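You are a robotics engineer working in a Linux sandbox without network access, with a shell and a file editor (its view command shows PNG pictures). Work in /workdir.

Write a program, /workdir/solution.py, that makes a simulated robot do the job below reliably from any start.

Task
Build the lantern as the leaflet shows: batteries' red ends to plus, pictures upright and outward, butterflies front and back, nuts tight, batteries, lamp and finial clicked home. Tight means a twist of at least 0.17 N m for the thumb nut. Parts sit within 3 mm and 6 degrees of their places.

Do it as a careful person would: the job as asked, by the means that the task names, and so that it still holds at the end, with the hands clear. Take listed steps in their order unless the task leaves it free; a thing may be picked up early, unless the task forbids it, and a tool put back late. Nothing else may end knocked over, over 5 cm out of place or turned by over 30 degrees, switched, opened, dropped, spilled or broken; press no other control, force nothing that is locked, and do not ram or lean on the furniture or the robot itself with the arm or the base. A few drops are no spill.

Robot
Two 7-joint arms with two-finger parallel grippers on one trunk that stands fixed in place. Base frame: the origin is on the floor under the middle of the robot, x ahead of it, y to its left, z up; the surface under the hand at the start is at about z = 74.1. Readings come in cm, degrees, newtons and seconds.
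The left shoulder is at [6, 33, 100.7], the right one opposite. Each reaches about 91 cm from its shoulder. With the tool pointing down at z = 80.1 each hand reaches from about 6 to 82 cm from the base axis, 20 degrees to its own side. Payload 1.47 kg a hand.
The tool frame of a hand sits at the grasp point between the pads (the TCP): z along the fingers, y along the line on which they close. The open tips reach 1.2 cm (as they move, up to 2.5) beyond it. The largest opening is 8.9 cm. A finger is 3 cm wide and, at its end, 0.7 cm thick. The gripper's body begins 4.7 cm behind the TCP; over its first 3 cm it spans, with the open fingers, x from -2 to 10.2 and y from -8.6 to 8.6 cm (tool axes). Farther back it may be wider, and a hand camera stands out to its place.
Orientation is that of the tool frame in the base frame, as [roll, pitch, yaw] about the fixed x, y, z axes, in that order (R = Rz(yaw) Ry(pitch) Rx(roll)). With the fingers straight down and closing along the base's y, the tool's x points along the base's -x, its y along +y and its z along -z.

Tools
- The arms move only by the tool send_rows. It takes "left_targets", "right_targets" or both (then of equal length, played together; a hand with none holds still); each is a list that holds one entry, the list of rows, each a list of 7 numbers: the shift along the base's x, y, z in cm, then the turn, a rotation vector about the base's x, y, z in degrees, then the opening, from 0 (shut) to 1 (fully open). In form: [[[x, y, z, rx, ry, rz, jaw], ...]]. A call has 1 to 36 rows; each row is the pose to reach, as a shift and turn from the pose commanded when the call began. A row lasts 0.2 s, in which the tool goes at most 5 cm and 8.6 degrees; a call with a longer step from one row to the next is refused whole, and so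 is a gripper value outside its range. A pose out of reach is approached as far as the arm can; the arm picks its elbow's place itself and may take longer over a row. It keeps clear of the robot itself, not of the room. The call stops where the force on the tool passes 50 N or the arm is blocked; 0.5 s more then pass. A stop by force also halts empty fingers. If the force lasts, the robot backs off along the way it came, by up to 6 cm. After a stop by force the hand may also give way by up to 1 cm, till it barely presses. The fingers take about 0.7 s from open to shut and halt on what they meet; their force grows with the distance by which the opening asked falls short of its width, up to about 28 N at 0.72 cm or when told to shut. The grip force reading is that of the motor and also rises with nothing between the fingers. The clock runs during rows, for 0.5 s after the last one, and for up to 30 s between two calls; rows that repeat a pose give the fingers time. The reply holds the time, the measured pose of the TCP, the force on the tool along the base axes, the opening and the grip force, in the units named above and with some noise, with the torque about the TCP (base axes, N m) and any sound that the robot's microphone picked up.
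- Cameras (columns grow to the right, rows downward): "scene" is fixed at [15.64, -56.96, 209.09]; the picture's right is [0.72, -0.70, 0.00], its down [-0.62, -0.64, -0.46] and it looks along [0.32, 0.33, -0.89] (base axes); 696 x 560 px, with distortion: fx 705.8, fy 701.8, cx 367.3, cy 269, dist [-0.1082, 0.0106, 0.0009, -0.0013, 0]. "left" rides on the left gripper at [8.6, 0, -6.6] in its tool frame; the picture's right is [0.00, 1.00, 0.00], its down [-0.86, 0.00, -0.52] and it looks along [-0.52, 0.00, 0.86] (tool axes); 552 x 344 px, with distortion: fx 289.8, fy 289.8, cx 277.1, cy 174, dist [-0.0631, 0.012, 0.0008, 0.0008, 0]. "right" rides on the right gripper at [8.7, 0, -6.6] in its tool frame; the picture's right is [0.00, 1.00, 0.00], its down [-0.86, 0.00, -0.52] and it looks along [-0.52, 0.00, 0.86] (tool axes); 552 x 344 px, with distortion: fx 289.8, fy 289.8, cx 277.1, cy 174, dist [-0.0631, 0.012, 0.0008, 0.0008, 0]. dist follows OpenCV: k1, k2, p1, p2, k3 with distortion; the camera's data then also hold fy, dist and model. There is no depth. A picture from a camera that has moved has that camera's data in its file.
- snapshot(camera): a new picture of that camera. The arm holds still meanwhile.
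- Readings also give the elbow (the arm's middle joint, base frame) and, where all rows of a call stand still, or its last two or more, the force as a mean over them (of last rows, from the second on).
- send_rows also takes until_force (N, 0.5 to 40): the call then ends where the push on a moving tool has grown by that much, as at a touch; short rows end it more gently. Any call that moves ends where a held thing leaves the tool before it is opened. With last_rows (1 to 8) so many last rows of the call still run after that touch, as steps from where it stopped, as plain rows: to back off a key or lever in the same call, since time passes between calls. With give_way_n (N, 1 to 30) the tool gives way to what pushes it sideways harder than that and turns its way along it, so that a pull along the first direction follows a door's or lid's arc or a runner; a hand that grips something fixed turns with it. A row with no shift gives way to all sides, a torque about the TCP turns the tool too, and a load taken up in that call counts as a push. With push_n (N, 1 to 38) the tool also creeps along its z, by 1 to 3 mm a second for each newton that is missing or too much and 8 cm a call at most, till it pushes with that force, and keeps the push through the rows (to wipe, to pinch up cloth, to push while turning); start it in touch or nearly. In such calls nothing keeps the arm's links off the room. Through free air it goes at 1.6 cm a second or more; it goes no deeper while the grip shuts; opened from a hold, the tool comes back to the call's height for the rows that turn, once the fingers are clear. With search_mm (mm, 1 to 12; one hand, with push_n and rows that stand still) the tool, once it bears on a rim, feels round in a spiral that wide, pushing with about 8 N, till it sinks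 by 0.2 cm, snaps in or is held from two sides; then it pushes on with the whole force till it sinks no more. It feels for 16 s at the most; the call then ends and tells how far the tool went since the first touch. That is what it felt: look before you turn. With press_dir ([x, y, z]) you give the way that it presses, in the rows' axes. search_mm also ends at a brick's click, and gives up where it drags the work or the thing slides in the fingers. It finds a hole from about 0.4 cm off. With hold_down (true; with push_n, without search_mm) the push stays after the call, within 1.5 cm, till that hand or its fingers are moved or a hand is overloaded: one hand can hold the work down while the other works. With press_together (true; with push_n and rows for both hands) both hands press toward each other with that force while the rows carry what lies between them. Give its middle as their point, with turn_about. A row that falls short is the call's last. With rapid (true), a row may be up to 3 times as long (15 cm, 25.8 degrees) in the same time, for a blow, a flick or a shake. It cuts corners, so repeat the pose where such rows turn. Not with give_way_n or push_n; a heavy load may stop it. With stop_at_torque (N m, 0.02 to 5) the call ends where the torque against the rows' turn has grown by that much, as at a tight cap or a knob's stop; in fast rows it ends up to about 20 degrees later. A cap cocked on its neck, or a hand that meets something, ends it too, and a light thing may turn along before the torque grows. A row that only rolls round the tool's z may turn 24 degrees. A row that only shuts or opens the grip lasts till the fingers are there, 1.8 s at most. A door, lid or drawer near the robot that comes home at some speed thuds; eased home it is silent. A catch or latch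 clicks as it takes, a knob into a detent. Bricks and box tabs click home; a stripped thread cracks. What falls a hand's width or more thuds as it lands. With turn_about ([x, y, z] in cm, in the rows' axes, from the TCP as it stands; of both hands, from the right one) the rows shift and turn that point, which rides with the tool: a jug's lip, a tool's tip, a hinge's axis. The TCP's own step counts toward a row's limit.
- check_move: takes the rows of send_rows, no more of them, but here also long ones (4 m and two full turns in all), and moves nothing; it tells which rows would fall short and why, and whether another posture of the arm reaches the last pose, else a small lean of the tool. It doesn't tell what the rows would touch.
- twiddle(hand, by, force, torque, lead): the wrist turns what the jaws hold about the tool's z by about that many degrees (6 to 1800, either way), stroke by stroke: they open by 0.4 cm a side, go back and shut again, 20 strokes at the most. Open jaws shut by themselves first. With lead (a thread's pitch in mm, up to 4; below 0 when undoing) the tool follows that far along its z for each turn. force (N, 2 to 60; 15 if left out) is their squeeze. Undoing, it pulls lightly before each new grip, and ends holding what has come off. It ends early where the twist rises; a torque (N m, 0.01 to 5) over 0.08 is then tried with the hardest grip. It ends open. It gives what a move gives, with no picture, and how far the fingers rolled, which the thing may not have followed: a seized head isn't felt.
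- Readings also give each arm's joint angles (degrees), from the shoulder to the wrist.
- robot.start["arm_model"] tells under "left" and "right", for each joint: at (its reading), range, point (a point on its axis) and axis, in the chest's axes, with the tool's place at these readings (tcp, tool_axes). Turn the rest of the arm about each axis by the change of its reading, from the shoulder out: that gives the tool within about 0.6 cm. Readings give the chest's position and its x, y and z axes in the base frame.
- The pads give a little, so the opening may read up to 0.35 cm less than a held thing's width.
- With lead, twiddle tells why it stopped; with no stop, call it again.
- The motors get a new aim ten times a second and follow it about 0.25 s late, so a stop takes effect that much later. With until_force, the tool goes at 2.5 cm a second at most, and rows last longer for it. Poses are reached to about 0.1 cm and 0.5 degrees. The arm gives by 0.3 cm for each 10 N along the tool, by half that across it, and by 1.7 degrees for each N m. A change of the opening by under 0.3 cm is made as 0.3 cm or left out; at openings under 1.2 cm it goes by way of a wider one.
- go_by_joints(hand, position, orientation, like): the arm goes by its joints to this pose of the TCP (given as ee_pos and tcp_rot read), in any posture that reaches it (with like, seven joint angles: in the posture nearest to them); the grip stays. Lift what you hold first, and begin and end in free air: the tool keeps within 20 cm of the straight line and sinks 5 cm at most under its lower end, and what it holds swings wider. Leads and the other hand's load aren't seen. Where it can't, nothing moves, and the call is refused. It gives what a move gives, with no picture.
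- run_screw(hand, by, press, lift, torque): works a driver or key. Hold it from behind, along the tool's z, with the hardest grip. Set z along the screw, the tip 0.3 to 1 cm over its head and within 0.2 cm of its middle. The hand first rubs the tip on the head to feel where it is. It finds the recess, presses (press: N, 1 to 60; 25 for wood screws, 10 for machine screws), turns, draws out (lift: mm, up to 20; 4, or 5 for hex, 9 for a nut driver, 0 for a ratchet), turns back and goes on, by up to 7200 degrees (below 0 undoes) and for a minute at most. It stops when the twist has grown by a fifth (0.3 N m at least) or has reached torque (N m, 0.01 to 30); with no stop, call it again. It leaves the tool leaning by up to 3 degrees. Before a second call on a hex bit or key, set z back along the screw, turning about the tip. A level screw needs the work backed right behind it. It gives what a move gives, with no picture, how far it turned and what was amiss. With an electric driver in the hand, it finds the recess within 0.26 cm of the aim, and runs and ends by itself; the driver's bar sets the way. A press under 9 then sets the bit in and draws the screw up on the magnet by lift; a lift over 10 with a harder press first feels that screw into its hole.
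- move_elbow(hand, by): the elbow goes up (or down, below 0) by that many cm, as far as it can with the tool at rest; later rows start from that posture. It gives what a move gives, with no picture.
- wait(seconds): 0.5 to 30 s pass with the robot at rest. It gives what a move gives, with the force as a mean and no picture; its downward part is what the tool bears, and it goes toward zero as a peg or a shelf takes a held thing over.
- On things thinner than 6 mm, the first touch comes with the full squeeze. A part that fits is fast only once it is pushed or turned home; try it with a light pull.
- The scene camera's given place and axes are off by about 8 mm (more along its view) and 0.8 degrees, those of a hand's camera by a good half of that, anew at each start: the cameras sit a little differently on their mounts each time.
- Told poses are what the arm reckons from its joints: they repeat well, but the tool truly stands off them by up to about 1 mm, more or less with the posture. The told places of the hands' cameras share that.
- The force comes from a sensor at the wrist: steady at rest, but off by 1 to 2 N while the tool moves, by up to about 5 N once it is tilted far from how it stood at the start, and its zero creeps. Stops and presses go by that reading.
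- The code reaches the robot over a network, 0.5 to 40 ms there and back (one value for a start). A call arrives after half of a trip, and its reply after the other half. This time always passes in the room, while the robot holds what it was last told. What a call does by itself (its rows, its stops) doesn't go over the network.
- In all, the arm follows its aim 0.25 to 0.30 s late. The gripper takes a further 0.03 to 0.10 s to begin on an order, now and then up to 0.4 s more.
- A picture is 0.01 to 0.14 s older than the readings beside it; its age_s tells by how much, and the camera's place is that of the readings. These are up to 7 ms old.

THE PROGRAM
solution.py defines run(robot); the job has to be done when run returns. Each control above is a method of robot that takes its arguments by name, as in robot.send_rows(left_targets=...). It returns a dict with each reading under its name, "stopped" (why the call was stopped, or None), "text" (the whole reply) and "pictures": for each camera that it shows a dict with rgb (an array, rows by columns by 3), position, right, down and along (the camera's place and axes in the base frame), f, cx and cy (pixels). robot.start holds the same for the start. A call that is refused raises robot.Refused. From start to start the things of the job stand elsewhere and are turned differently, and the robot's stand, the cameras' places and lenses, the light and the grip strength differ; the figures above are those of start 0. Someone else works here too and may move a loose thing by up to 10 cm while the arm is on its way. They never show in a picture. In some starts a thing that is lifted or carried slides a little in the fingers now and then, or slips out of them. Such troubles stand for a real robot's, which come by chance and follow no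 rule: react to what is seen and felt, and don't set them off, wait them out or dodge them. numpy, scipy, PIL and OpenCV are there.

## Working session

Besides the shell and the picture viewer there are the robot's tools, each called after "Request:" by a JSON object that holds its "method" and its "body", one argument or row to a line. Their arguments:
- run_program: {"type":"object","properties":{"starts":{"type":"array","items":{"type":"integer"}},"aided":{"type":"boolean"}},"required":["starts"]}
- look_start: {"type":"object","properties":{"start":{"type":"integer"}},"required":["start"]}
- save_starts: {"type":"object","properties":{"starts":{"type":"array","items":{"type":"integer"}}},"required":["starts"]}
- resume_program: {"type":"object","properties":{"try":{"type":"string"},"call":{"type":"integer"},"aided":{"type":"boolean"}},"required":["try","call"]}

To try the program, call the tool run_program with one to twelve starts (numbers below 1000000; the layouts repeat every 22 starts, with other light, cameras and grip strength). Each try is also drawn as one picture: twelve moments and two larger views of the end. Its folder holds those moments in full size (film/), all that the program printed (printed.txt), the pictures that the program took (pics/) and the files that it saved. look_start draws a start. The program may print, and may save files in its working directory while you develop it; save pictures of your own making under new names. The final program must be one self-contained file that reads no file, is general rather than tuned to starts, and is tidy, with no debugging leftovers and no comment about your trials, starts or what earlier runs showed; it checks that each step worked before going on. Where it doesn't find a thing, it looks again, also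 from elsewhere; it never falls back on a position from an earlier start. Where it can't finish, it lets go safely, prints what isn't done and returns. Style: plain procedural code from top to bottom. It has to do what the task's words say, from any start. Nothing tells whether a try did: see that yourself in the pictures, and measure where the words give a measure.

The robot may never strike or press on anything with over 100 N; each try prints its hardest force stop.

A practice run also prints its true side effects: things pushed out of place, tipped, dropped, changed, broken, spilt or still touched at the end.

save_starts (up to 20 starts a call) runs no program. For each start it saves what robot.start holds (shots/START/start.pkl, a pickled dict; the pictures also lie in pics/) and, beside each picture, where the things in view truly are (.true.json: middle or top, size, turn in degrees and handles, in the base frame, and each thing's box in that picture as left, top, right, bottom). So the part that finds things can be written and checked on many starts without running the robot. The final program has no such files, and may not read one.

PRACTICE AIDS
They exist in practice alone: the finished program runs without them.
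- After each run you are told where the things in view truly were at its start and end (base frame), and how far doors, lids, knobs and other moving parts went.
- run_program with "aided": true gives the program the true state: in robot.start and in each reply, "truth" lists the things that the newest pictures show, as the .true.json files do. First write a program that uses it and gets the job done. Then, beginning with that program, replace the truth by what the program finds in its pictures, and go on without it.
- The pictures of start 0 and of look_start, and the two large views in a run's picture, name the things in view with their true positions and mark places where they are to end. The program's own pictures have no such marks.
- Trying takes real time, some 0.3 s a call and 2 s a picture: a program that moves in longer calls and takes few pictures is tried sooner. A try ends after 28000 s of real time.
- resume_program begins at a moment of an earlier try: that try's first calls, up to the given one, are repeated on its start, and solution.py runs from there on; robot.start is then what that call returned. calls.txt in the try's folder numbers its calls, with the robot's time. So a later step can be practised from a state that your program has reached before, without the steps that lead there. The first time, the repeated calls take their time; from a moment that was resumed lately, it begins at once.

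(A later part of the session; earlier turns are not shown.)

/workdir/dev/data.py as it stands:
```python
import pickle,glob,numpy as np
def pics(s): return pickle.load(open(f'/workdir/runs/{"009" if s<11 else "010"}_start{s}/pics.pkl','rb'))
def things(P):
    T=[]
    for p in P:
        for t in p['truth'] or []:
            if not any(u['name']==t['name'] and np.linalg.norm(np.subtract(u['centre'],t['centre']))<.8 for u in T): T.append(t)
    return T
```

```bash
cd /workdir; cat src/40_plan.py src/45_arm.py
```

```text
# ---------------------------------------------------------------- planning
# The "shop" is a dict with the robot and its last reply, the arms, the table's height, the things that were found
# (kind, pose and, once built in, the seat in the base's frame), the low clutter that is not part of the kit, and the
# poses of the tool at which a grasp has failed.

# How a part is set down: the heights over its goal at which it is lined up, how far the tool may tilt, the ledge
# (a height over the table) that the fingers must stay over, and how far the part may slide down once it is let go.
PLAINLY = {"heights": (3,), "most_tilt": 63, "ledge": 0.0, "slide": 0.3}


def tool_at(position, yaw, pitch=0.0):
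    """The tool pointing down with its camera looking towards yaw, and pitched that way."""
    return shift(*position) @ turn(Z, yaw) @ turn(Y, 180 - pitch)


HANDIEST = (41, 0)
PARKED = {hand: tool_at([36, 40 * SIDE[hand], 106], 60 * SIDE[hand]) for hand in HANDS}


def other_hand(hand):
    return HANDS[hand == "left"]


def tilt(tool):
    return 180 - lean(tool)


def hand_boxes(narrow, wide):
    """The room that the hand takes at openings from narrow to wide, as boxes (x0, x1, y0, y1, z0, z1) for y >= 0."""
    tip, half = tip_depth(narrow), min(wide, FULL_OPENING) / 2
    return np.array([[-1.55, 1.55, narrow / 2, half + 0.75, -3, tip], [-0.8, 0.8, half, half + 1.45, -3, tip - 1],
                     [-1.5, 1.5, half, half + 2.5, -5, tip - 3.5], [-1.3, 1.3, half, min(half + 5.1, 8.6), -10, tip - 5.3],
                     [-2.2, 3.2, -1, 5.3, -15, -4.6], [-3.8, 3.8, -1, 5.3, -15, -7.9], [-5.6, 0, -1, 2, -12, -8.2],
                     [0, 10.8, -1, 1.6, -12, -6.5], [-5.5, 5.5, -1, 5.5, -28, -14]])


def gap_to_boxes(points, boxes):
    if not len(points):
        return 99.0
    points = points.T.copy()
    return np.maximum(boxes[:, ::2, None] - points, points - boxes[:, 1::2, None]).max(axis=1).min()


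def hand_gap(tool, boxes, points):
    """The hand's distance from the nearest of the points."""
    local = apply(inverse(tool), points)
    local[:, 1] = np.abs(local[:, 1])
    return gap_to_boxes(local[(local[:, 1] < 13) & (np.abs(local[:, 0] - 2) < 13) & (local[:, 2] < 7)], boxes)


def body_height(tool, boxes):
    """The height of the lowest corner of the hand, leaving out the fingers."""
    spans = boxes[2:].reshape(-1, 3, 2) * tool[2, :3, None]
    return tool[2, 3] + np.min(spans[:, 0].min(axis=1) - np.abs(spans[:, 1, 1]) + spans[:, 2].min(axis=1))


def finger_height(tool, opening):
    """The height of the lowest corner of the fingertips."""
    return tool[2, 3] + tip_depth(opening) * tool[2, 2] - 1.55 * abs(tool[2, 0])


def load_gap(kind, pose, points):
    cloud = cloud_of(KINDS[kind]["shape"])
    return gap_to_boxes(apply(inverse(pose), points), np.c_[cloud.min(axis=0), cloud.max(axis=0)].reshape(1, 6))


def forearm_gap(arm, joints, points):
    places = arm_shape(arm, joints)[0]
    links = np.r_[np.linspace(places[3], places[4], 6), places[5:]]
    near = points[points[:, 2] > links[:, 2].min() - 12]
    return length(near[:, None] - links).min() - 6.5 if len(near) else 99.0


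def obstacles(shop, *left_out):
    return np.concatenate([shop["clutter"]] + [points_of(thing) for thing in others_than(shop, *left_out)])


def others_than(shop, *left_out):
    return [thing for thing in shop["things"] if not any(thing is other for other in left_out)]


def posture_for(shop, hand, tool, points):
    """The most relaxed posture that reaches a pose with the wrist off the trunk, the table and the other arm, and the forearm
    off the points. As there may be walls, the arm stays about within the robot's width unless the tool itself is farther out."""
    for joints in postures(shop[hand], tool)[:36:6]:
        places = np.r_[arm_shape(shop[hand], joints)[0], [tool[:3, 3]]]
        narrow = np.abs(places[:4, 1]).max() < 46 and np.abs(places[4:, 1]).max() < max(44, abs(tool[1, 3]) + 6)
        apart = length(np.maximum((places[4:, :2] - PARKED[other_hand(hand)][:2, 3]) * [1, SIDE[hand]], 0)).min() > 20
        if narrow and apart and np.all(places[4:7, ::2] > [19, shop["table"] + 9]) and forearm_gap(shop[hand], joints, points) > 2:
            return joints
    return None


def pose_cost(shop, hand, tool, boxes, points):
    """How awkward and how tight a pose of the hand is; infinite where it cannot be taken."""
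    if not within_reach(shop[hand], tool) or body_height(tool, boxes) < shop["table"] + 0.8:
        return np.inf
    gap = hand_gap(tool, boxes, points)
    joints = None if gap < 0.05 else posture_for(shop, hand, tool, points)
    return np.inf if joints is None else 0.4 * strain(joints) + 1.5 / (min(gap, 3) + 0.2)


def grasps(part):
    """The ways to pinch a part as it lies, the plainest first: each with the tool in the part's frame as "grip".
    Where a slanting finger's corner would meet the table, the part is taken nearer to that corner."""
    floor, found = points_of(part)[:, 2].min(), []
    for pinch, width, deepest in KINDS[part["kind"]]["pinches"]:
        pose = part["pose"] @ pinch
        if tilt(pose) > 56 or abs(pose[2, 1]) > 0.25:
            continue
        room = max(pose[2, 3] - floor - max(0.14, (width / 2 + 1.6) * abs(pose[2, 1])), 0.2)
        for aside, least in ((0, 0.7 * deepest), (0.6, 0.7 * deepest), (1.2, 0.21), (1.5, 0.15)):
            depth = min((room - (1.55 - aside) * abs(pose[2, 0])) / -pose[2, 2], deepest)
            if depth > least:
                found.append({"grip": pinch @ shift(aside * np.sign(pose[2, 0].round(1)), 0, depth - tip_depth(width)),
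                              "width": width, "depth": depth,
                              "cost": tilt(pose) / 10 + 15 * abs(pose[2, 1]) + 1.5 * aside ** 2 + width / 3 - depth})
                break
    return sorted(found, key=lambda grasp: grasp["cost"])


def backed_off(tool, distance):
    """Where the hand comes from on its way to a grasp."""
    return shift(*distance * unit(0.7 * Z - tool[:3, 2])) @ tool


def taking_cost(shop, hand, tool, width, points):
    """How awkward it is to pinch something with the tool at a pose, and the opening with which to come."""
    unsighted = hand_gap(tool, np.array([[2, 6, -1, 1, -4, 0], [5, 9, -1, 1, -7, -3]]), points) < 0
    failures = sum(length(step_between(tool, failed) / [2, 2, 2, 25, 25, 25]) < 1 for failed in shop["failed"])
    for play, cost in ((1.6, 0), (0.7, 1)):
        boxes = hand_boxes(width, width + play)
        if hand_gap(tool, boxes, points) > 0.3 or play < 1:
            cost += pose_cost(shop, hand, tool, boxes, points)
            if cost < np.inf and all(pose_cost(shop, hand, backed_off(tool, d), boxes, points) < np.inf for d in (3, 7)):
                return cost + 2 * unsighted + 4 * failures, width + play
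    return np.inf, None


def best_plan(shop, part, start, goals, how):
    """The cheapest hand, grasp and goal with which to take a part from the pose start and set it down, or None.
    The goals are (pose, cost) pairs."""
    points, best = obstacles(shop, part), {"cost": np.inf}
    beside = points[points[:, 2] > points_of({**part, "pose": start})[:, 2].min() + 0.4]
    for grasp, hand in itertools.product(grasps({**part, "pose": start}), HANDS):
        options = [goal for goal in goals if tilt(goal[0] @ grasp["grip"]) < how["most_tilt"]]
        if not options or grasp["cost"] + min(cost for _, cost in options) + 2 > best["cost"]:
            continue
        taking, opening = taking_cost(shop, hand, start @ grasp["grip"], grasp["width"], beside)
        boxes = hand_boxes(grasp["width"], grasp["width"] + LETTING_GO)
        for goal, cost in options:
            tool = goal @ grasp["grip"]
            slide = max(shop["table"] + how["ledge"] - finger_height(tool, grasp["width"]), 0)
            cost += grasp["cost"] + taking + tilt(tool) / 20 + 0.5 * shop[hand]["parked"]
            if cost + 1 < best["cost"] and slide < how["slide"]:
                cost += pose_cost(shop, hand, shift(z=slide) @ tool, boxes, points)
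                if cost < best["cost"] and pose_cost(shop, hand, shift(z=how["heights"][0]) @ tool, boxes, points) < np.inf:
                    best = {**grasp, "cost": cost, "hand": hand, "opening": opening, "goal": goal}
    return best if best["cost"] < np.inf else None


def free_places(shop, part, radius):
    """Places on the table, well apart, with nothing else within radius: the handiest for both arms first."""
    points, chosen = obstacles(shop, part)[::2, :2], []
    places = np.array(list(itertools.product(np.arange(28, 62, 2), np.arange(-30, 31, 2), [shop["table"]])))
    gaps = np.array([length(points - place[:2]).min() for place in places]) - radius
    for index in np.argsort(length(places[:, :2] - HANDIEST) - 1.5 * np.minimum(gaps, 5)):
        if gaps[index] > 0 and all(length(places[index] - other) > 7 for other in chosen):
            chosen.append(places[index])
    return chosen


def stopovers(shop, part):
    """Poses in which a part can be left on a free part of the table."""
    places = free_places(shop, part, length(np.ptp(cloud_of(KINDS[part["kind"]]["shape"]), axis=0)) / 2 + 3)[:4]
    poses = [turn(Z, yaw) @ rest for _, rest, period, twists in rests_of(part["kind"], True) if rest is not IN_RACK
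             for yaw in (range(0, 360, 45) if period or len(twists) > 1 else [0])]
    return [shift(*place) @ pose for place in places for pose in poses]


def relay_plan(shop, part, goals, how):
    """The first leg of a part's way to one of the goals by one or two stopovers, or None.
    A nut is too low for slanting fingers to bring it right down to the table."""
    stops, onto_table = stopovers(shop, part), {**PLAINLY, "slide": 1.4} if part["kind"] == "nut" else PLAINLY
    for manner in (how, onto_table):
        onward = [best_plan(shop, part, stop, goals, manner) for stop in stops]
        goals = [(stop @ turn(Z, twist), plan["cost"]) for stop, plan in zip(stops, onward) if plan
                 for twist in (ROUND[::3] if how["turns"] == ROUND else [0])]
        plan = best_plan(shop, part, part["pose"], goals, onto_table)
        if plan:
            return plan
    return None


def drag_plan(shop, part):
    """The hand, its pose with the shut fingertips on a part, and the shift that draws the part to more room.
    None if there is no way, or the part stands tall."""
    cloud, points, boxes = points_of(part), obstacles(shop, part), hand_boxes(0, 0)
    if np.ptp(cloud[:, 2]) > 5 and lean(part["pose"]) < 8:
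        return None
    central = cloud[length((cloud - cloud.mean(axis=0))[:, :2]) < 1.3]
    top = np.r_[central[central[:, 2] > central[:, 2].max() - 1.5, :2].mean(axis=0), central[:, 2].max()]
    near = points[length(points - top) < 25, None, :2]

    def crowding(way):
        gaps = [length(near - (cloud[::4] + share * way)[:, :2]).min(axis=1) for share in (0.3, 0.6, 1)]
        return np.sum(np.exp(-np.array(gaps))) + length((top + way)[:2] - HANDIEST)

    tools = [tool_at(top, yaw, pitch) @ shift(-1.55 * np.sign(pitch), 0, -tip_depth(0))
             for yaw in range(0, 360, 30) for pitch in (0, -20, 20, -35, -50, -62)]
    for way in sorted((3 + 0.6 * length(np.ptp(cloud, axis=0))) * circle(16), key=crowding)[:4]:
        choices = [(tilt(tool) / 5 + sum(pose_cost(shop, hand, shift(*offset) @ tool, boxes, points) for offset in (0 * Z, 3 * Z, way / 2, way)),
                    hand, tool) for hand in HANDS for tool in tools]
        cost, hand, tool = min(choices, key=lambda choice: choice[0])
        if cost < np.inf:
            return hand, tool, way
    return None


# ---------------------------------------------------------------- moving the arms
# A step that goes wrong raises RuntimeError, and the job then looks again and tries anew.

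def tool_of(shop, hand):
    tool = shift(*shop["reply"][hand + "_ee_pos"])
    tool[:3, :3] = Rotation.from_euler("xyz", shop["reply"][hand + "_tcp_rot"], degrees=True).as_matrix()
    return tool


def joints_of(shop, hand):
    return np.array(shop["reply"][hand + "_joint angles"])


def opening_of(shop, hand):
    return shop["reply"][hand + "_opening"]


def send(shop, hand, steps, **options):
    """Plays rows of shifts and turns with the grip as it is set. Returns whether they ran to their end."""
    rows = [[*map(float, step), min(shop[hand]["jaw"] / FULL_OPENING, 1.0)] for step in steps]
    shop["reply"] = shop["robot"].send_rows(**{hand + "_targets": [rows]}, **options)
    shop["clicked"] |= "snap" in (shop["reply"].get("heard") or "")
    require("leant" not in shop["reply"]["text"], "the arm touched something")
    return not shop["reply"]["stopped"] and "out of reach" not in shop["reply"]["text"]


def move(shop, hand, target, speed=10.0, **options):
    """Moves the tool in a straight line. Returns whether it got there."""
    while True:
        step = step_between(tool_of(shop, hand), target)
        count = int(max(length(step[:3]) / (0.2 * speed), length(step[3:]) / 7)) + 1
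        arrived = send(shop, hand, [step * row / count for row in range(1, min(count, 36) + 1)], **options)
        if count <= 36 or not arrived:
            return arrived


def lift(shop, hand, height, speed=10.0, **options):
    return move(shop, hand, shift(z=height) @ tool_of(shop, hand), speed, **options)


def push_down(shop, hand, force, twists=(0,) * 5, **options):
    send(shop, hand, [[0, 0, 0, 0, 0, twist] for twist in twists], push_n=force, press_dir=[0, 0, -1], **options)


def ease_off(shop, hand):
    """Takes back the way by which the arm gives under the force on the tool."""
    send(shop, hand, [np.r_[np.multiply(shop["reply"][hand + "_force"], [0.015, 0.015, 0.03]), 0, 0, 0]])


def screw(shop, hand, angle, torque):
    """Turns what is between the fingers, and ends with them open. Returns whether the twist rose to the torque."""
    shop["reply"] = shop["robot"].twiddle(hand=hand, by=angle, force=25, torque=torque, lead=1.0)
    shop[hand]["jaw"] = opening_of(shop, hand)
    return "rose to the torque" in shop["reply"]["text"]


def set_opening(shop, hand, opening):
    if opening != shop[hand]["jaw"]:
        shop[hand]["jaw"] = opening
        send(shop, hand, [np.zeros(6)])


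def look(shop, hand):
    picture = shop["robot"].snapshot(camera=hand)["pictures"][hand]
    return make_view(picture, tool_of(shop, hand), opening_of(shop, hand), shop[hand]["eye"])


def require(condition, trouble):
    if not condition:
        raise RuntimeError(trouble)


def holding(shop, hand):
    load = shop[hand]["load"]
    return load is not None and opening_of(shop, hand) > load["width"] / 2


def free_gap(shop, hand, tool, points):
    """How far the hand and its load are from the points when the tool is at a pose."""
    opening, load = opening_of(shop, hand), shop[hand]["load"]
    gap = hand_gap(tool, hand_boxes(opening, max(opening, shop[hand]["jaw"])), points)
    return min(gap, load_gap(load["part"]["kind"], tool @ inverse(load["grip"]), points)) if load else gap


def raised(shop, hand, tool, level, points):
    """A pose at least as high as level from which a straight, free line leads down to tool, or None."""
    rise = level - tool[2, 3]
    if rise < 0.3:
        return tool
    inward = unit((shop[hand]["points"][0] - tool[:3, 3]) * [1, 1, 0])
    enough = min(free_gap(shop, hand, tool, points) - 0.05, 0.8)
    for slope in (0, 0.25, 0.6, 1.2):
        way = [shift(*(Z + slope * inward) * height) @ tool for height in np.linspace(rise, 0, int(rise / 1.5) + 1, endpoint=False)]
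        if posture_for(shop, hand, way[0], points) is not None and all(free_gap(shop, hand, pose, points) > enough for pose in way):
            return way[0]
    return None


def swing_is_free(shop, hand, start, end, points, margin):
    """Whether the arm keeps a margin from the points and the table while its joints go evenly from start to end."""
    load = shop[hand]["load"]
    for joints in np.linspace(start, end, int(np.abs(end - start).max() / 5) + 8):
        tool = arm_shape(shop[hand], joints)[1]
        lowest = min(body_height(tool, hand_boxes(0, FULL_OPENING)), tool[2, 3] - 3)
        if load:
            lowest = min(lowest, points_of({**load["part"], "pose": tool @ inverse(load["grip"])})[:, 2].min())
        if min(lowest - shop["table"], free_gap(shop, hand, tool, points), forearm_gap(shop[hand], joints, points)) < margin:
            return False
    return True


def swing(shop, hand, start, end, splits=3):
    """Takes the joints evenly from one posture to another. They go in pieces where the tool would stray far from a
    straight line, and with a load, which a long swing would carry too fast."""
    first, middle, last = [arm_shape(shop[hand], joints)[1] for joints in (start, (start + end) / 2, end)]
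    gentle = not shop[hand]["load"] or length((last - first)[:3, 3]) < 8
    if gentle and length((middle - (first + last) / 2)[:3, 3]) < 12 and middle[2, 3] > min(first[2, 3], last[2, 3]) - 3:
        try:
            shop["reply"] = shop["robot"].go_by_joints(
                hand=hand, position=last[:3, 3].tolist(), like=end.tolist(),
                orientation=Rotation.from_matrix(last[:3, :3]).as_euler("xyz", degrees=True).tolist())
        except shop["robot"].Refused:
            require(splits > 0, "the arm could not swing across")
        else:
            require(not shop["reply"]["stopped"], "the hand was stopped on its way across")
            return
    swing(shop, hand, start, (start + end) / 2, splits - 1)
    swing(shop, hand, (start + end) / 2, end, splits - 1)


def route(shop, hand, target):
    """A way up, across and down to a pose in free air, no higher than is needed to keep clear, or None: the poses
    and the postures between which the arm swings across."""
    arm, tool, points = shop[hand], tool_of(shop, hand), obstacles(shop, shop[hand]["load"] and shop[hand]["load"]["part"])
    for margin, level in itertools.product((2.5, 1.5), shop["table"] + np.arange(0, 50, 5)):
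        up, over = raised(shop, hand, tool, level, points), raised(shop, hand, target, level, points)
        if up is None or over is None:
            continue
        starts, end = [joints_of(shop, hand)] if up is tool else postures(arm, up), posture_for(shop, hand, over, points)
        start = starts[np.argmin(length(starts - joints_of(shop, hand)))]
        if end is not None and swing_is_free(shop, hand, start, end, points, margin):
            return up, over, start, end
    return None


def travel(shop, hand, target):
    way, shop[hand]["parked"] = route(shop, hand, target), False
    require(way, "no free way was found")
    up, over, start, end = way
    require(np.allclose(up, tool_of(shop, hand)) or move(shop, hand, up), "the hand was stopped on its way up")
    swing(shop, hand, start, end)
    require(over is target or move(shop, hand, target), "the hand was stopped on its way down")


def park(shop, hand):
    if not shop[hand]["parked"]:
        travel(shop, hand, PARKED[hand])
        shop[hand]["parked"] = True


def hand_at_work(shop):
    return min(HANDS, key=lambda hand: shop[hand]["parked"])


def go_to(shop, hand, target, opening=0.0):
    """Travels with one hand, if need be by its parking place, once the other is out of the way.
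    The fingers narrow before the way or widen after it."""
    park(shop, other_hand(hand))
    set_opening(shop, hand, min(opening, shop[hand]["jaw"]))
    if not route(shop, hand, target):
        park(shop, hand)
    travel(shop, hand, target)
    set_opening(shop, hand, opening)
```

```bash
cd /workdir; cat src/50_look.py src/35_find.py src/25_kinds.py
```

```text
# ---------------------------------------------------------------- looking round

TABLE_MIDDLE, TABLE_REACH = (62, -10), (38, 58)
SURVEY = ((-5, 36, -10), (-5, 58, 0), (18, 59, 0), (38, 59, 0), (42, 40, -10), (18, 36, -10))


def survey_views(shop, pitched=0):
    """Pictures of the whole table by both hands, from places given by bearing and distance from the shoulder."""
    views = []
    for hand in HANDS:
        for bearing, distance, pitch in SURVEY:
            position = shop[hand]["points"][0] + apply(turn(Z, -SIDE[hand] * bearing), [distance, 0, 4])
            go_to(shop, hand, tool_at(position, SIDE[hand] * (20 - bearing), pitch + pitched), FULL_OPENING)
            views.append(look(shop, hand))
    return views


def viewpoints(shop, hand, point, distance):
    """Poses from which a hand's camera looks at a point from a distance: the handiest first."""
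    points, boxes = obstacles(shop), hand_boxes(0, FULL_OPENING)
    tools = [tool_at(point, yaw, pitch) @ shift(0.52 * distance - 8.6, 0, 6.6 - 0.86 * distance)
             for yaw in range(0, 360, 30) for pitch in (-10, 5, 20)]
    tools = [tool for tool in tools if abs(tool[1, 3]) < max(38, abs(point[1])) and hand_gap(tool, boxes, points) > 3]
    costs = [tilt(tool) / 10 + pose_cost(shop, hand, tool, boxes, points) for tool in tools]
    return [tools[index] for index in np.argsort(costs) if costs[index] < np.inf]


def views_of(shop, point, count, distance, hands=HANDS):
    """Pictures of a point from several sides: by the hand that is at work unless only the other gets there, and from
    farther off where there is no room."""
    views = []
    for farther, hand in itertools.product((0, 6, 12), sorted(hands, key=lambda hand: shop[hand]["parked"])):
        for tool in viewpoints(shop, hand, point, distance + farther) if len(views) < count else ():
            if len(views) < count and all(tool[:3, 1] @ view["tool"][:3, 1] < 0.3 for view in views) and route(shop, hand, tool):
                go_to(shop, hand, tool, FULL_OPENING)
                views.append(look(shop, hand))
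    return views


def place_lantern(shop, pose):
    """Notes where the base stands, with all that is built on it."""
    shop["lantern"] = pose
    for thing in built(shop):
        thing["pose"] = pose @ thing["seat"]


def built(shop):
    return [thing for thing in shop["things"] if thing["seat"] is not None]


def loose(shop, *kinds):
    """The things of some kinds that are not built in, the nearest first."""
    things = [thing for thing in shop["things"] if thing["seat"] is None and thing["kind"] in kinds]
    return sorted(things, key=lambda thing: length(thing["pose"][:2, 3]))


def count_missing(shop, kind):
    return KINDS[kind]["count"] - sum(thing["kind"] == kind for thing in shop["things"])


def calibrate_on_base(shop, base, earlier_views, count):
    """Has each hand look at the base from several sides, which gives its camera's mount and the table's height."""
    heights = []
    for hand in sorted(HANDS, key=lambda hand: shop[hand]["parked"]):
        views = views_of(shop, base["pose"][:3, 3] + 3 * Z, count, 26, [hand])
        views += [view for view in earlier_views if view["mount"] is shop[hand]["eye"]["mount"]]
        if views:
            base["pose"] = plus_side(views, calibrate(views, calibrate(views, base["pose"])))
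            heights.append(base["pose"][2, 3])
    shop["table"] = np.mean(heights)


def find_missing(shop, views):
    """Adds to the shop's things those that are not known and show in the views as they were laid out."""
    for kind in KINDS:
        missing = count_missing(shop, kind)
        panels = [thing["pose"] for thing in loose(shop, *PANELS)]
        if missing and kind == "rack" and len(panels) == 4:
            centre = np.mean(panels, axis=0)
            pose = shift(*centre[:2, 3], shop["table"]) @ turn(Z, heading(centre[:, 0]))
            shop["things"].append(examined(views, kind, pose, shop["things"]))
            for panel in panels:
                panel[2, 3] = (pose @ IN_RACK)[2, 3]
        elif missing and kind != "rack":
            shop["things"] += find(views, kind, np.r_[TABLE_MIDDLE, shop["table"]], TABLE_REACH, shop["things"], missing, AS_LAID)


def apart_from_things(shop, points):
    known = np.concatenate([points_of(thing)[::3, :2] for thing in shop["things"]])
    return np.array([point for point in points if length(known - point[:2]).min() > 2]).reshape(-1, 3)


def find_clutter(shop, views):
    """Points on whatever else lies on the table, and beyond its edge."""
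    grid = np.stack(np.meshgrid(np.arange(18.0, 80), np.arange(-44.0, 52), [shop["table"] + 0.6]), -1)[:, :, 0]
    covered = cv2.morphologyEx(np.uint8(colour_map(views, "bare", grid) < 0.25), cv2.MORPH_OPEN, np.ones((3, 3), np.uint8))
    points = apart_from_things(shop, grid[covered > 0])
    shop["clutter"] = np.r_[points, points + Z]


def find_base(shop, views):
    """Finds the base, if it shows, and sets up the cameras by it. The leaflet is only sought to keep the hands off it."""
    for hand in HANDS:
        own = [view for view in views if view["mount"] is shop[hand]["eye"]["mount"]]
        shop[hand]["eye"]["table"][:] = np.median([view["image"][::8, ::8] for view in own], axis=(0, 1, 2))
        calibrate(own)
        calibrate(own)
    for base in find(views, "base", np.r_[TABLE_MIDDLE, shop["table"]], TABLE_REACH, [], 1, {**AS_LAID, "slack": (0.6, 0.2, 0.2)}):
        shop["table"] = base["pose"][2, 3]
        shop["things"] = [base] + find(views, "leaflet", np.r_[TABLE_MIDDLE, shop["table"]], TABLE_REACH, [base], 1, AS_LAID)
        calibrate_on_base(shop, base, views, 2)
        shop["things"] = [base]


def survey(shop):
    """Finds the kit and the clutter round it, looking again from other angles while anything is missing."""
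    views, shop["things"] = [], []
    for pitched in (0, 8, -6):
        views += survey_views(shop, pitched)
        if not shop["things"]:
            find_base(shop, views)
        if shop["things"]:
            find_missing(shop, views)
            find_clutter(shop, views)
        if not any(count_missing(shop, kind) for kind in KINDS):
            break
    note("found", [(thing["kind"][:3], round(float(thing["quality"]), 2)) for thing in shop["things"] if thing["quality"] < 0.4], len(shop["things"]))


def confirm(shop, thing, kind):
    """Adds a thing to the shop's as a part of a kind, if new and nearer pictures bear it out."""
    others, middle = shop["things"], points_of(thing).mean(axis=0)
    try:
        shop["things"] = others + [thing]
        views = views_of(shop, middle, 3, 22)
    finally:
        shop["things"] = others
    nearby = find(views, kind, np.r_[middle[:2], shop["table"]], (4, 4), others, 1, FALLEN)
    thing = max(nearby + [examined(views, thing["kind"], thing["pose"], others, PROPPED["slack"])],
                key=lambda seen: seen["quality"] - np.clip(shop["table"] - points_of(seen)[:, 2].min(), 0, 0.4) / 2)
    note("confirm", thing["kind"], thing["pose"][:3, 3], lean(thing["pose"]), thing["quality"])
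    if thing["quality"] > FALLEN["least"]:
        if thing["kind"] == "panel's back":
            thing["pose"] = min(thing["pose"], thing["pose"] @ tipped(180, 8.7, 0), key=lambda pose: corner_fullness(views, pose))
        shop["things"].append({**thing, "kind": kind})


def find_lost(shop, views, middle, reach):
    """Looks in the views for the parts that are missing or have left their places."""
    for thing in loose(shop, *PARTS):
        if colour_support(views, *screens_of([thing])[0], screens_of(others_than(shop, thing)), unseen=1) < 0.15:
            note("gone", thing["kind"])
            shop["things"] = others_than(shop, thing)
    for how, kind in itertools.product((FALLEN, PROPPED), PARTS):
        if count_missing(shop, kind):
            for thing in find(views, kind, np.r_[middle[:2], shop["table"]], reach, shop["things"], 3, how):
                note("candidate", thing["kind"], how is PROPPED, thing["pose"][:3, 3], lean(thing["pose"]), thing["quality"])
                if count_missing(shop, kind):
                    confirm(shop, thing, kind)
    shop["clutter"] = apart_from_things(shop, shop["clutter"])


def search(shop, part):
    """Looks for a part: first where it was last known, if anywhere, and where it was going, then over the whole table."""
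    kind, last = part["kind"], part.get("pose")
    views = [] if last is None else views_of(shop, np.r_[last[:2, 3], shop["table"] + 2], 3, 32)
    shop["things"], shop["in doubt"] = others_than(shop, part), None
    if "goal" in part:
        arrived = examined(views, kind, part["goal"], shop["things"], PROPPED["slack"])
        if arrived["quality"] > PROPPED["least"]:
            confirm(shop, arrived, kind)
    if views:
        find_lost(shop, views, last[:2, 3], (18, 18))
    for pitched in (4, -6):
        if count_missing(shop, kind):
            find_lost(shop, survey_views(shop, pitched), TABLE_MIDDLE, TABLE_REACH)


def lantern_sights(shop, views):
    """For each view that should show enough of them, the edges of all that is built, in the base's frame."""
    sights = []
    for view in views:
        seen = [(thing["seat"], visible_edges(view, *screens_of([thing])[0], screens_of(others_than(shop, thing)))) for thing in built(shop)]
        sights.append((view, np.concatenate([np.c_[apply(seat, edges[:, :3]), edges[:, 3:] @ seat[:3, :3].T] for seat, edges in seen])))
    return [sight for sight in sights if len(sight[1]) >= 80]


def fit_lantern(shop, views, spread, offsets=((0, 0),)):
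    """Moves the lantern to where all that is built fits the views best, seeking from these offsets. Returns the support."""
    sights, best = lantern_sights(shop, views), 0.15
    for start in [shift(x, y, shop["table"] - shop["lantern"][2, 3]) @ shop["lantern"] for x, y in offsets if sights]:
        before = [inverse(camera_of(view)) @ start for view, _ in sights]
        step, support = fit(sights, lambda step: before @ from_step(step), [spread, spread, 0.05, 0, 0, 7 * spread])
        if support > best:
            place_lantern(shop, start @ from_step(step))
            best = support
            note("lantern", support, step, len(sights[0][1]))
    return best


def measure_lantern(shop, views):
    """Finds the lantern anew, as it shifts a little while it is worked on. Returns whether it was seen."""
    return any(fit_lantern(shop, views, spread) > 0.35 for spread in (0.25, 0.8, 1.5)) or fit_lantern(shop, views, 0.4) > LEAST_SUPPORT


def search_lantern(shop):
    """Looks from several sides whether the lantern has been moved farther."""
    views = views_of(shop, shop["lantern"][:3, 3] + 4 * Z, 3, 36)
    fit_lantern(shop, views, 1.2, itertools.product(range(-12, 13, 2), repeat=2))
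    measure_lantern(shop, views)


# ---------------------------------------------------------------- finding things

# Ranges of hue, saturation and brightness, in a picture that is scaled so that the table is a grey of brightness 1.
COLOURS = {
    "wood": (2, 37, 0.22, 2, 0.15, 1.7), "black": (-999, 999, -1, 0.22, -1, 0.75), "white": (-999, 999, -1, 0.18, 1.36, 9),
    "paper": (-999, 999, -1, 0.3, 1.25, 9), "amber": (28, 60, 0.28, 2, 0.3, 9), "brass": (25, 72, 0.27, 2, 0.4, 9),
    "blue": (184, 226, 0.2, 2, 0.4, 9), "orange": (7, 32, 0.5, 2, 0.4, 9), "crimson": (-26, 8, 0.48, 2, 0.3, 9),
    "teal": (158, 197, 0.35, 2, 0.3, 9), "green": (95, 156, 0.24, 2, 0.3, 9), "red": (-17, 19, 0.45, 2, 0.8, 9),
    "pink": (-55, -3, 0.26, 2, 0.6, 9), "bare": (-999, 999, -1, 0.2, 0.62, 9),
}
LEAST_SUPPORT = 0.25

# How things are looked for: whether they may have fallen over, on which levels over the table, how far their height
# and their two tilts may be off, and the least quality that counts as found.
AS_LAID = {"fallen": False, "levels": [0], "slack": (0.1, 0.2, 0.2), "least": 0.2}
FALLEN = {**AS_LAID, "fallen": True, "slack": (0.02, 0.2, 0.2), "least": 0.4}
PROPPED = {"fallen": True, "levels": (0.3, PLATE_TOP, FRAME_TOP), "slack": (0.5, 5, 5), "least": 0.33}


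def tint(view, colour):
    """How much each pixel is of a colour, from 0 to 1."""
    if colour not in view["tints"]:
        hue, saturation, value = cv2.split(cv2.cvtColor(cv2.blur(view["image"], (3, 3)) / view["table"], cv2.COLOR_RGB2HSV))
        h0, h1, s0, s1, v0, v1 = COLOURS[colour]
        inside = np.minimum.reduce([((h1 - h0) / 2 - np.abs(wrapped(hue - (h0 + h1) / 2))) / 8, (saturation - s0) / 0.12,
                                    (s1 - saturation) / 0.12, (value - v0) / 0.2, (v1 - value) / 0.2])
        view["tints"][colour] = np.uint8(np.clip(inside + 0.5, 0, 1) * view["open"])
    return view["tints"][colour]


def colour_spots(shape):
    """For each colour of a shape, points that lie well inside its solids of that colour."""
    spots = {}
    for solid in shape["solids"]:
        if solid["colour"]:
            middle, half = solid["cloud"].mean(axis=0), np.ptp(solid["cloud"], axis=0) / 2
            spots.setdefault(solid["colour"], []).extend(middle + (solid["cloud"] - middle) * np.maximum(1 - 0.5 / half, 0.5))
    return {colour: np.random.default_rng(0).permutation(points)[:40] for colour, points in spots.items()}


def spots_around(points):
    """Points beside a group of points, each as high as the highest of those near it."""
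    trials = (points[:, None] + 1.5 * circle(12)).reshape(-1, 3)
    gaps = length(trials[:, None, :2] - points[:, :2])
    trials[:, 2] = np.where(gaps < 2.2, points[:, 2], 0).max(axis=1)
    return trials[gaps.min(axis=1) > 1.35]


def colour_map(views, colour, level):
    """For a grid of points, the share of the views that show a colour there."""
    shown, seen = np.zeros(level.shape[:2], np.float32), np.zeros(level.shape[:2], np.float32)
    for view in views:
        pixels = pixels_of(view, level)
        shown += sample(tint(view, colour), pixels)
        seen += sample(view["open"], pixels)
    return shown / (seen + 40)


def likely_places(views, shape, rest, period, middle, reach):
    """Places on the level of middle and within reach of it where the colours of a resting shape show, the best first."""
    cell, footprint = 0.4, apply(rest, cloud_of(shape))[:, :2]
    xs, ys = [np.arange(-r, r, cell) for r in reach]
    grid = np.stack(np.meshgrid(xs, ys, [0]), -1)[:, :, 0] + middle
    maps, patterns = {}, []
    for colour, spots in colour_spots(shape).items():
        inside = apply(rest, spots)
        outside = spots_around(inside)
        beyond = length(outside[:, None, :2] - footprint).min(axis=1) > 0.6
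        outside = outside[beyond] if beyond.sum() > 3 else outside
        patterns.append((colour, inside, outside[::len(outside) // 30 + 1]))
    best, best_yaw = np.zeros(grid.shape[:2]), np.zeros(grid.shape[:2])
    for yaw in range(0, max(period, 1), 5 if np.ptp(footprint) > 10 else 10):
        scores = []
        for colour, inside, outside in patterns:
            scores.append(0)
            for points, weight in ((inside, 1 / len(inside)), (outside, -0.5 / len(outside))):
                for x, y, z in np.rint(apply(turn(Z, yaw), points) / [cell, cell, 0.7]).astype(int):
                    if (colour, z) not in maps:
                        maps[colour, z] = np.pad(colour_map(views, colour, grid + 0.7 * z * Z), 64)
                    scores[-1] += weight * maps[colour, z][64 + y:, 64 + x:][:len(ys), :len(xs)]
        score = np.prod(np.maximum(scores, 0), axis=0) ** (1 / len(scores))
        best, best_yaw = np.maximum(best, score), np.where(score > best, yaw, best_yaw)
    peaks = np.argwhere((best >= cv2.dilate(best, np.ones((9, 9)))) & (best > max(0.15, 0.3 * best.max())))
    return [shift(*grid[row, column]) @ turn(Z, best_yaw[row, column]) for row, column in sorted(peaks, key=lambda peak: -best[tuple(peak)])]


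def colour_support(views, shape, pose, screens, unseen=0.0):
    """How well the views show the shape's colours where it is, from 0 to 1."""
    shares = []
    for colour, spots in colour_spots(shape).items():
        spots = apply(pose, spots)
        covers = screens + [({"solids": [solid]}, pose) for solid in shape["solids"] if solid["colour"] != colour]
        shown = [share for view in views
                 for share in sample(tint(view, colour), pixels_of(view, spots)[None])[0][in_sight(view, spots, covers)]]
        shares += [np.mean(shown) / 255] if len(shown) > 3 else []
    return np.prod(shares) ** (1 / len(shares)) if shares else unseen


def screens_of(things):
    return [(KINDS[thing["kind"]]["shape"], thing["pose"]) for thing in things]


def points_of(thing):
    return apply(thing["pose"], cloud_of(KINDS[thing["kind"]]["shape"]))


def overlaps(thing, others):
    """Whether a thing would share its room with one of the others, rather than lie beside it or on it."""
    shape = KINDS[thing["kind"]]["shape"]
    spots = apply(thing["pose"], np.concatenate(list(colour_spots(shape).values()))) + 0.35 * Z
    for other_shape, pose in screens_of(others):
        local = apply(inverse(pose), spots)
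        inside = [np.all(local @ solid["planes"][:, :3].T < solid["planes"][:, 3] + 0.15, axis=1) for solid in other_shape["solids"]]
        same = other_shape is shape and length(pose[:3, 3] - thing["pose"][:3, 3]) < 1.2 + 0.3 * np.ptp(cloud_of(shape)[:, 0])
        if same or np.any(inside, axis=0).mean() > 0.1:
            return True
    return False


def examined(views, kind, pose, others, slack=AS_LAID["slack"], unseen=0.0):
    """The thing of a kind that fits the views best near a pose, with how well it does as its "quality"."""
    shape, screens = KINDS[kind]["shape"], screens_of(others)
    wide = [0.35 + 0.04 * np.ptp(cloud_of(shape)[:, 0]), 0.5, *slack, 7]
    for spread in (wide, wide, [0.15, 0.15, *np.minimum(slack, (0.1, 0.5, 0.5)), 2]):
        pivot = shift(*apply(pose, cloud_of(shape).mean(axis=0))) @ turn(Z, heading(pose[:3, 1]) - 90)
        pose, support = fit_pose(views, shape, pose, spread, screens, pivot)
    quality = support * np.sqrt(colour_support(views, shape, pose, screens, unseen)) / KINDS[kind].get("clarity", 1)
    return {"kind": kind, "pose": pose, "seat": None, "quality": quality}


def find(views, kind, middle, reach, others, count, how):
    """Up to count things of a kind that rest within reach of a point on the table, the best first."""
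    found, chosen = [], []
    for (side, rest, period, twists), level in itertools.product(rests_of(kind, how["fallen"]), how["levels"]):
        shape = KINDS[side]["shape"]
        places = likely_places(views, shape, rest, period, middle + level * Z, reach)[:40]
        poses = (place @ turn(Z, twist) @ rest for place in places for twist in twists)
        likely = (pose for pose in poses if not overlaps({"kind": side, "pose": pose}, others)
                  and colour_support(views, shape, pose, screens_of(others)) > 0.25)
        found += [examined(views, side, pose, others, how["slack"]) for pose in itertools.islice(likely, (3 * count + 2) * len(twists))]
    for thing in sorted(found, key=lambda thing: -thing["quality"]):
        if thing["quality"] > how["least"] and not overlaps(thing, others + chosen):
            chosen.append(thing)
    return chosen[:count]


def corner_fullness(views, pose):
    """How fully the two lower corners of a panel's back show: less where they are cut off, as at its true lower end."""
    inward, shares = np.arange(-0.3, 0.7, 0.02), []
    for view, side in itertools.product(views, (-1, 1)):
        corner = apply(pose, np.stack(np.meshgrid(side * (3.9 - inward), [0.15], inward), -1)[0])
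        patch = sample(view["image"], pixels_of(view, corner))[..., 2]
        patch = (patch - np.median(patch[0])) / max(patch[-1, -1] - np.median(patch[0]), 10)
        shares.append(patch[np.argmax(patch[:, -1] > 0.8), np.argmax(patch[-1] > 0.8)])
    return np.median(shares)


def plus_side(views, pose):
    """The base's pose, turned so that its x points to the red plus marks."""
    def redness(turned):
        marks = apply(turned, np.concatenate([0.15 * circle(4) + [1, y, PLATE_TOP] for y in (-1.4, 1.4)]))
        shown = np.concatenate([sample(view["image"], pixels_of(view, marks)[None])[0][in_sight(view, marks, [])] for view in views])
        return np.mean(np.log((shown[:, 0] + 5) / (shown[:, 1] + 5))) if len(shown) else 0
    return max(pose, pose @ turn(Z, 180), key=redness)


def tipped(angle, middle, height, axis=Y):
    """The pose of a part that has tipped by an angle, with the point middle on its z at a height over the origin."""
    return shift(z=height) @ turn(axis, angle) @ shift(z=-middle)


def pinches(middle, width, depth, headings, slants):
    """Ways to pinch a part round the origin of the pose middle, coming down its z or slanting about the line on
    which the fingers close. The tips go as far as depth past that point."""
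    return [(middle @ turn(Z, around) @ turn(Y, 180 + slant), width, depth)
            for around in headings for slant in sorted({sign * slant for slant in slants for sign in (1, -1)})]


UPRIGHT, IN_RACK = np.eye(4), shift(z=0.6)
ROUND, SQUARE = range(0, 360, 15), range(0, 360, 90)
SLANTS = (0, 10, 20, 28, 35, 45)
PANELS = ("butterfly", "tulip")
PANEL_PINCHES = (pinches(shift(z=8.1), 7.8, 0.6, (90, 270), SLANTS + (55, 62)) + pinches(shift(z=8.35), 7.8, 0.35, (90, 270), SLANTS)
                 + sum((pinches(shift(z=z), 7.8, 0.6, (90, 270), (50, 70, 90, 110, 130)) for z in (1.7, 4.35, 7)), []))

# For each kind: its shape, how many there are, the ways to pinch it, the ways it may rest, and more of them after a
# fall. A rest is a pose, the turn after which the colours look the same, and the twists that only the edges tell apart.
# "clarity" is for the kinds whose edges show less well than the others'.
KINDS = {
    "base": {"shape": base_shape(), "count": 1, "rests": [(UPRIGHT, 90, (0, 90))],
             "pinches": pinches(shift(z=2.7), 5.7, 0.7, (90, 270), [0])},
    "frame": {"shape": frame_shape(), "count": 1, "rests": [(UPRIGHT, 90, [0])],
              "pinches": sum((pinches(turn(Z, side) @ shift(0, 4.4, 0.55), 3.2, 0.4, (0, 180), SLANTS) for side in SQUARE), [])},
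    "butterfly": {"shape": panel_shape(("blue", -3.3, 3.3, 7.4, 8.3), ("orange", -3, 3, 4.2, 6.8)), "count": 2, "clarity": 0.85,
                  "rests": [(IN_RACK, 180, (0, 180))], "falls": [(tipped(-90, 6, 0.15, X), 360, [0])], "pinches": PANEL_PINCHES},
    "tulip": {"shape": panel_shape(("crimson", -1.7, 1.7, 4.6, 7.4)), "count": 2, "clarity": 0.85,
              "rests": [(IN_RACK, 0, range(0, 360, 24))], "falls": [(tipped(-90, 6, 0.15, X), 0, range(0, 360, 24))],
              "pinches": PANEL_PINCHES},
    "panel's back": {"shape": block("paper", -3.9, 3.9, -0.15, 0.15, 0, 8.7), "count": 0,
                     "rests": [], "falls": [(tipped(90, 4.35, 0.15, X), 90, (0, 90))]},
    "rack": {"shape": rack_shape(), "count": 1},
    "leaflet": {"shape": leaflet_shape(), "count": 1, "rests": [(turn(X, -30), 360, [0])]},
    "roof": {"shape": roof_shape(), "count": 1, "rests": [(UPRIGHT, 0, [0])],
             "pinches": pinches(shift(z=3.3), 2.98, 0.6, ROUND, SLANTS[:4])},
    "lamp": {"shape": lamp_shape(), "count": 1, "rests": [(UPRIGHT, 90, (0, 90))],
             "pinches": pinches(shift(z=3.2), 2.4, 0.8, ROUND, [0]) + pinches(shift(z=1.5), 5.8, 0.8, (0, 180), SLANTS[1:])
             + pinches(shift(z=1.5), 6.3, 0.8, (90, 270), SLANTS[1:])},
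    "shade": {"shape": shade_shape(), "count": 1, "rests": [(UPRIGHT, 0, [0]), (tipped(90, 2.6, 1.6), 180, [0])],
              "pinches": pinches(shift(z=4.2), 3.2, 1.2, ROUND, SLANTS + (90,))
              + pinches(shift(z=2.6) @ turn(Y, -90), 5.2, 1.2, (90, 270), SLANTS)},
    "post": {"shape": post_shape(), "count": 4, "rests": [(UPRIGHT, 0, (0, 30, 60)), (tipped(90, 4.6, 1.1), 180, [0])],
             "pinches": pinches(shift(z=8), 2.2, 1.2, SQUARE, SLANTS) + pinches(shift(z=4.6), 2.2, 1, SQUARE, (70, 90, 110))},
    "battery": {"shape": battery_shape(), "count": 2, "clarity": 0.75, "rests": [(tipped(90, 0, 0.7), 360, [0])],
                "pinches": pinches(UPRIGHT, 1.4, 0.35, (0, 180, -8, 8, 172, 188), [90 + way * slant for slant in SLANTS for way in (-1, 1)])
                + pinches(turn(Y, -90), 5, 0.55, (90, 270), SLANTS)},
    "finial": {"shape": finial_shape(), "count": 1, "clarity": 0.65, "rests": [(UPRIGHT, 0, [0]), (tipped(84, 1.7, 1.1), 360, [0])],
               "falls": [(tipped(123, 2.1, 1.2), 360, [0]), (tipped(180, 3.25, 0), 0, [0])],
               "pinches": pinches(shift(z=2.1), 2.3, 0.9, ROUND, SLANTS + (55, 70, 90, 110, 125, 135, 145))
               + pinches(shift(z=1.65) @ turn(Y, -90), 3.3, 0.9, (90, 270), SLANTS)},
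    "nut": {"shape": nut_shape(), "count": 4, "clarity": 0.8, "rests": [(UPRIGHT, 0, [0])],
            "falls": [(tipped(180, 1.4, 0), 0, [0]), (tipped(90, 0.75, 1.12), 0, range(0, 360, 30))],
            "pinches": pinches(shift(z=0.8), 2.24, 0.45, ROUND, SLANTS + (55, 90, 125, 135, 145, 160, 180))},
}
PARTS = [kind for kind in KINDS if "pinches" in KINDS[kind]]


def rests_of(kind, fallen):
    """A kind's rests, each after the kind whose look it then has."""
    sides = (kind, "panel's back") if kind in PANELS else (kind,)
    return [(side, *rest) for side in sides for rest in KINDS[side]["rests"] + (KINDS[side].get("falls", []) if fallen else [])]
```

```bash
cd /workdir; cat dev/p.sh dev/v.py dev/off.py | cut -c1-220; ls runs/027_start95
```

```text
#!/bin/bash
# dev/p.sh RUN [from [to]] : compact print; notes + calls with options/stops/sounds
awk -v a=${2:-0} -v b=${3:-99999} '{ if (match($0,/^ *[.#][0-9]+/)) { s=substr($0,RSTART,RLENGTH); gsub(/[ .#]/,"",s); n=s+0 } if (n>=a && n<=b) print }' $(ls /workdir/runs/$1*/trace.txt /workdir/runs/$1*/printed.txt 2>/
exec(open('/workdir/dev/off.py').read())
L=Log(sys.argv[1]);shop=L.state(int(sys.argv[2]));ns=eval(sys.argv[3])
ns=[min(L.snaps(),key=lambda m:abs(m-n)) for n in ns]
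tile([drawn(L.view(n,shop),[],str(n),float(os.environ.get('K',1))) for n in ns],int(os.environ.get('C',3)))
import pickle,time,sys,os,glob
os.environ['OMP_NUM_THREADS']=os.environ['OPENBLAS_NUM_THREADS']='1'
sys.path.insert(0,'/workdir/dev')
for f in sorted(glob.glob('/workdir/src/*.py')): exec(compile(open(f).read(),f,'exec'))
cv2.setNumThreads(1)
import data
np.set_printoptions(precision=2,suppress=True,linewidth=200)
TRUTH=pickle.load(open('/workdir/dev/truth22.pkl','rb'))
def load(P,mounts=None):
    mounts=mounts or {h:np.eye(4) for h in HANDS};V=[]
    tab={h:np.median([p['rgb'][::8,::8] for p in P if p.get('hand','right')==h][:6] or [P[0]['rgb']],(0,1,2)).astype('f4') for h in HANDS}
    for p in P:
        h=p.get('hand','right')
        if 'tools' in p: T=p['tools'][h]; o=p['openings'][h]
        else: T=shift(*p['tcp'][0]);T[:3,:3]=p['tcp'][1]; o=p.get('opening',8.88)
        v=make_view(p,T,o,dict(mount=mounts[h],table=tab[h]));v.update(hand=h,tag=p['tag'],opening=o);V.append(v)
    return V,mounts
def PP(x,y,z,yaw): return shift(x,y,z)@turn(Z,yaw)
def crop(v,pts,size=400,pad=10,text=''):
    uv=pixels_of(v,pts);c=(uv.min(0)+uv.max(0))/2;r=(uv.max(0)-uv.min(0)).max()/2+pad;k=-size/2/r
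    im=cv2.warpAffine(v['image'][:,:,::-1],np.array([[k,0,size/2-k*c[0]],[0,k,size/2-k*c[1]]]),(size,size),flags=cv2.INTER_CUBIC)
    im=(255*(im.clip(0,255)/255)**.7).astype('u1')
    for q in (uv-c)*k+size/2: cv2.circle(im,tuple(np.round(q).astype(int).tolist()),1,(0,255,0),-1)
    cv2.putText(im,text,(3,14),0,.45,(0,255,255),1)
    return im
def tile(ims,cols=4,out='view/s.png'):
    ims=list(ims)
    while len(ims)%cols: ims.append(ims[0]*0)
    cv2.imwrite('/workdir/'+out,np.vstack([np.hstack(ims[i:i+cols]) for i in range(0,len(ims),cols)]))
class Log:
    """L=Log('014_start1'); L.state(k) -> shop; L.view(n, shop) -> view of snapshot call n; L.truth(n)"""
    def __init__(s,run):
        s.dir=sorted(glob.glob(f'/workdir/runs/{run}*'),key=len)[0];s.start,log=pickle.load(open(s.dir+'/log.pkl','rb'));log=[l for l in log if not isinstance(l[2],str)]
        import re
        txt=open(s.dir+('/trace.txt' if os.path.exists(s.dir+'/trace.txt') else '/printed.txt')).read();s.txt=txt
        last=int(re.findall(r'#(\d+) t\d+ END',txt)[-1]);s.calls={last-len(log)+1+i:l for i,l in enumerate(log)}
    def state(s,k):
        n,shop,reply=pickle.load(open(f'{s.dir}/state{k}.pkl','rb'));shop['reply']=reply;return shop
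    def reply(s,n):
        while s.calls[n][0]=='snapshot':n-=1
        return s.calls[n][2]
    def view(s,n,shop):
        name,kw,r=s.calls[n];h=kw['camera'];p=dict(r['pictures'][h]);p['rgb']=cv2.imdecode(p['rgb'],-1);q={'reply':s.reply(n)}
        v=make_view(p,tool_of(q,h),opening_of(q,h),shop[h]['eye']);v['hand']=h;return v
    def truth(s,n): return s.calls[n][2].get('truth')
    def snaps(s,a=0,b=1e9): return [n for n,c in s.calls.items() if c[0]=='snapshot' and a<=n<=b]
def drawn(v,things=(),text='',k=1.0):
    im=(255*(v['image'][:,:,::-1].clip(0,255)/255)**.7).astype('u1');im=cv2.resize(im,None,fx=k,fy=k,interpolation=cv2.INTER_CUBIC)
    for t in things:
        e=visible_edges(v,KINDS[t['kind']]['shape'],t['pose'],screens_of([o for o in things if o is not t]))
        for q in (pixels_of(v,apply(t['pose'],e[:,:3]))+.5)*k-.5: im[int(round(q[1])),int(round(q[0]))]=(0,255,0)
    cv2.putText(im,text,(3,14),0,.5,(0,255,255),1);return im
class Replay:
    """Fake robot that answers with the logged replies from call n on."""
    class Refused(Exception): pass
    def __init__(s,L,n=0): s.L=L;s.n=n;s.start=L.start
    def __getattr__(s,name):
        def call(**kw):
            s.n+=1;nm,k,r=s.L.calls[s.n];assert nm==name,(s.n,nm,name)
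            return {**r,'pictures':{c:{**p,'rgb':cv2.imdecode(p['rgb'],-1)} for c,p in r['pictures'].items()}}
        return call
def note(*a): print('note',*[np.round(x,2) if isinstance(x,(np.ndarray,float)) else x for x in a])
def new_shop(robot):
    shop={"robot":robot,"reply":robot.start,"table":74.1,"things":[],"clutter":np.zeros((0,3)),"failed":[],"in doubt":None,"clicked":False}
    for hand in HANDS:
        shop[hand]={**read_arm(robot.start,hand),"jaw":FULL_OPENING,"load":None,"parked":False,"eye":{"mount":np.eye(4),"table":np.ones(3,np.float32)}}
        shop["reply"]=robot.move_elbow(hand=hand,by=12)
    return shop
def case(i,D=[]):
    """-> kind, true centre, tilt, shop (without the part), the first three free-hand views that show the place, all such views"""
    if not D: D.append(pickle.load(open('/workdir/dev/casepics.pkl','rb')))
    run,k,a,kind,c,tl,shop,P=D[0][i];shop=dict(shop,k=k)
    V=[make_view({**p,'rgb':cv2.imdecode(p['rgb'],-1)},T,o,shop[h]['eye'])|{'n':n} for n,h,p,T,o in P[3:] if o>8.7]
    V=[v for v in V if in_sight(v,c+2*circle(6),[]).all()]
    shop['things']=[t for t in shop['things'] if t['kind']!=kind or t['seat'] is not None]
    return kind,c,tl,shop,V[:3],V
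calls.txt
film
film.png
log.pkl
pics
printed.txt
solution.py
state0.pkl
trace.txt
```

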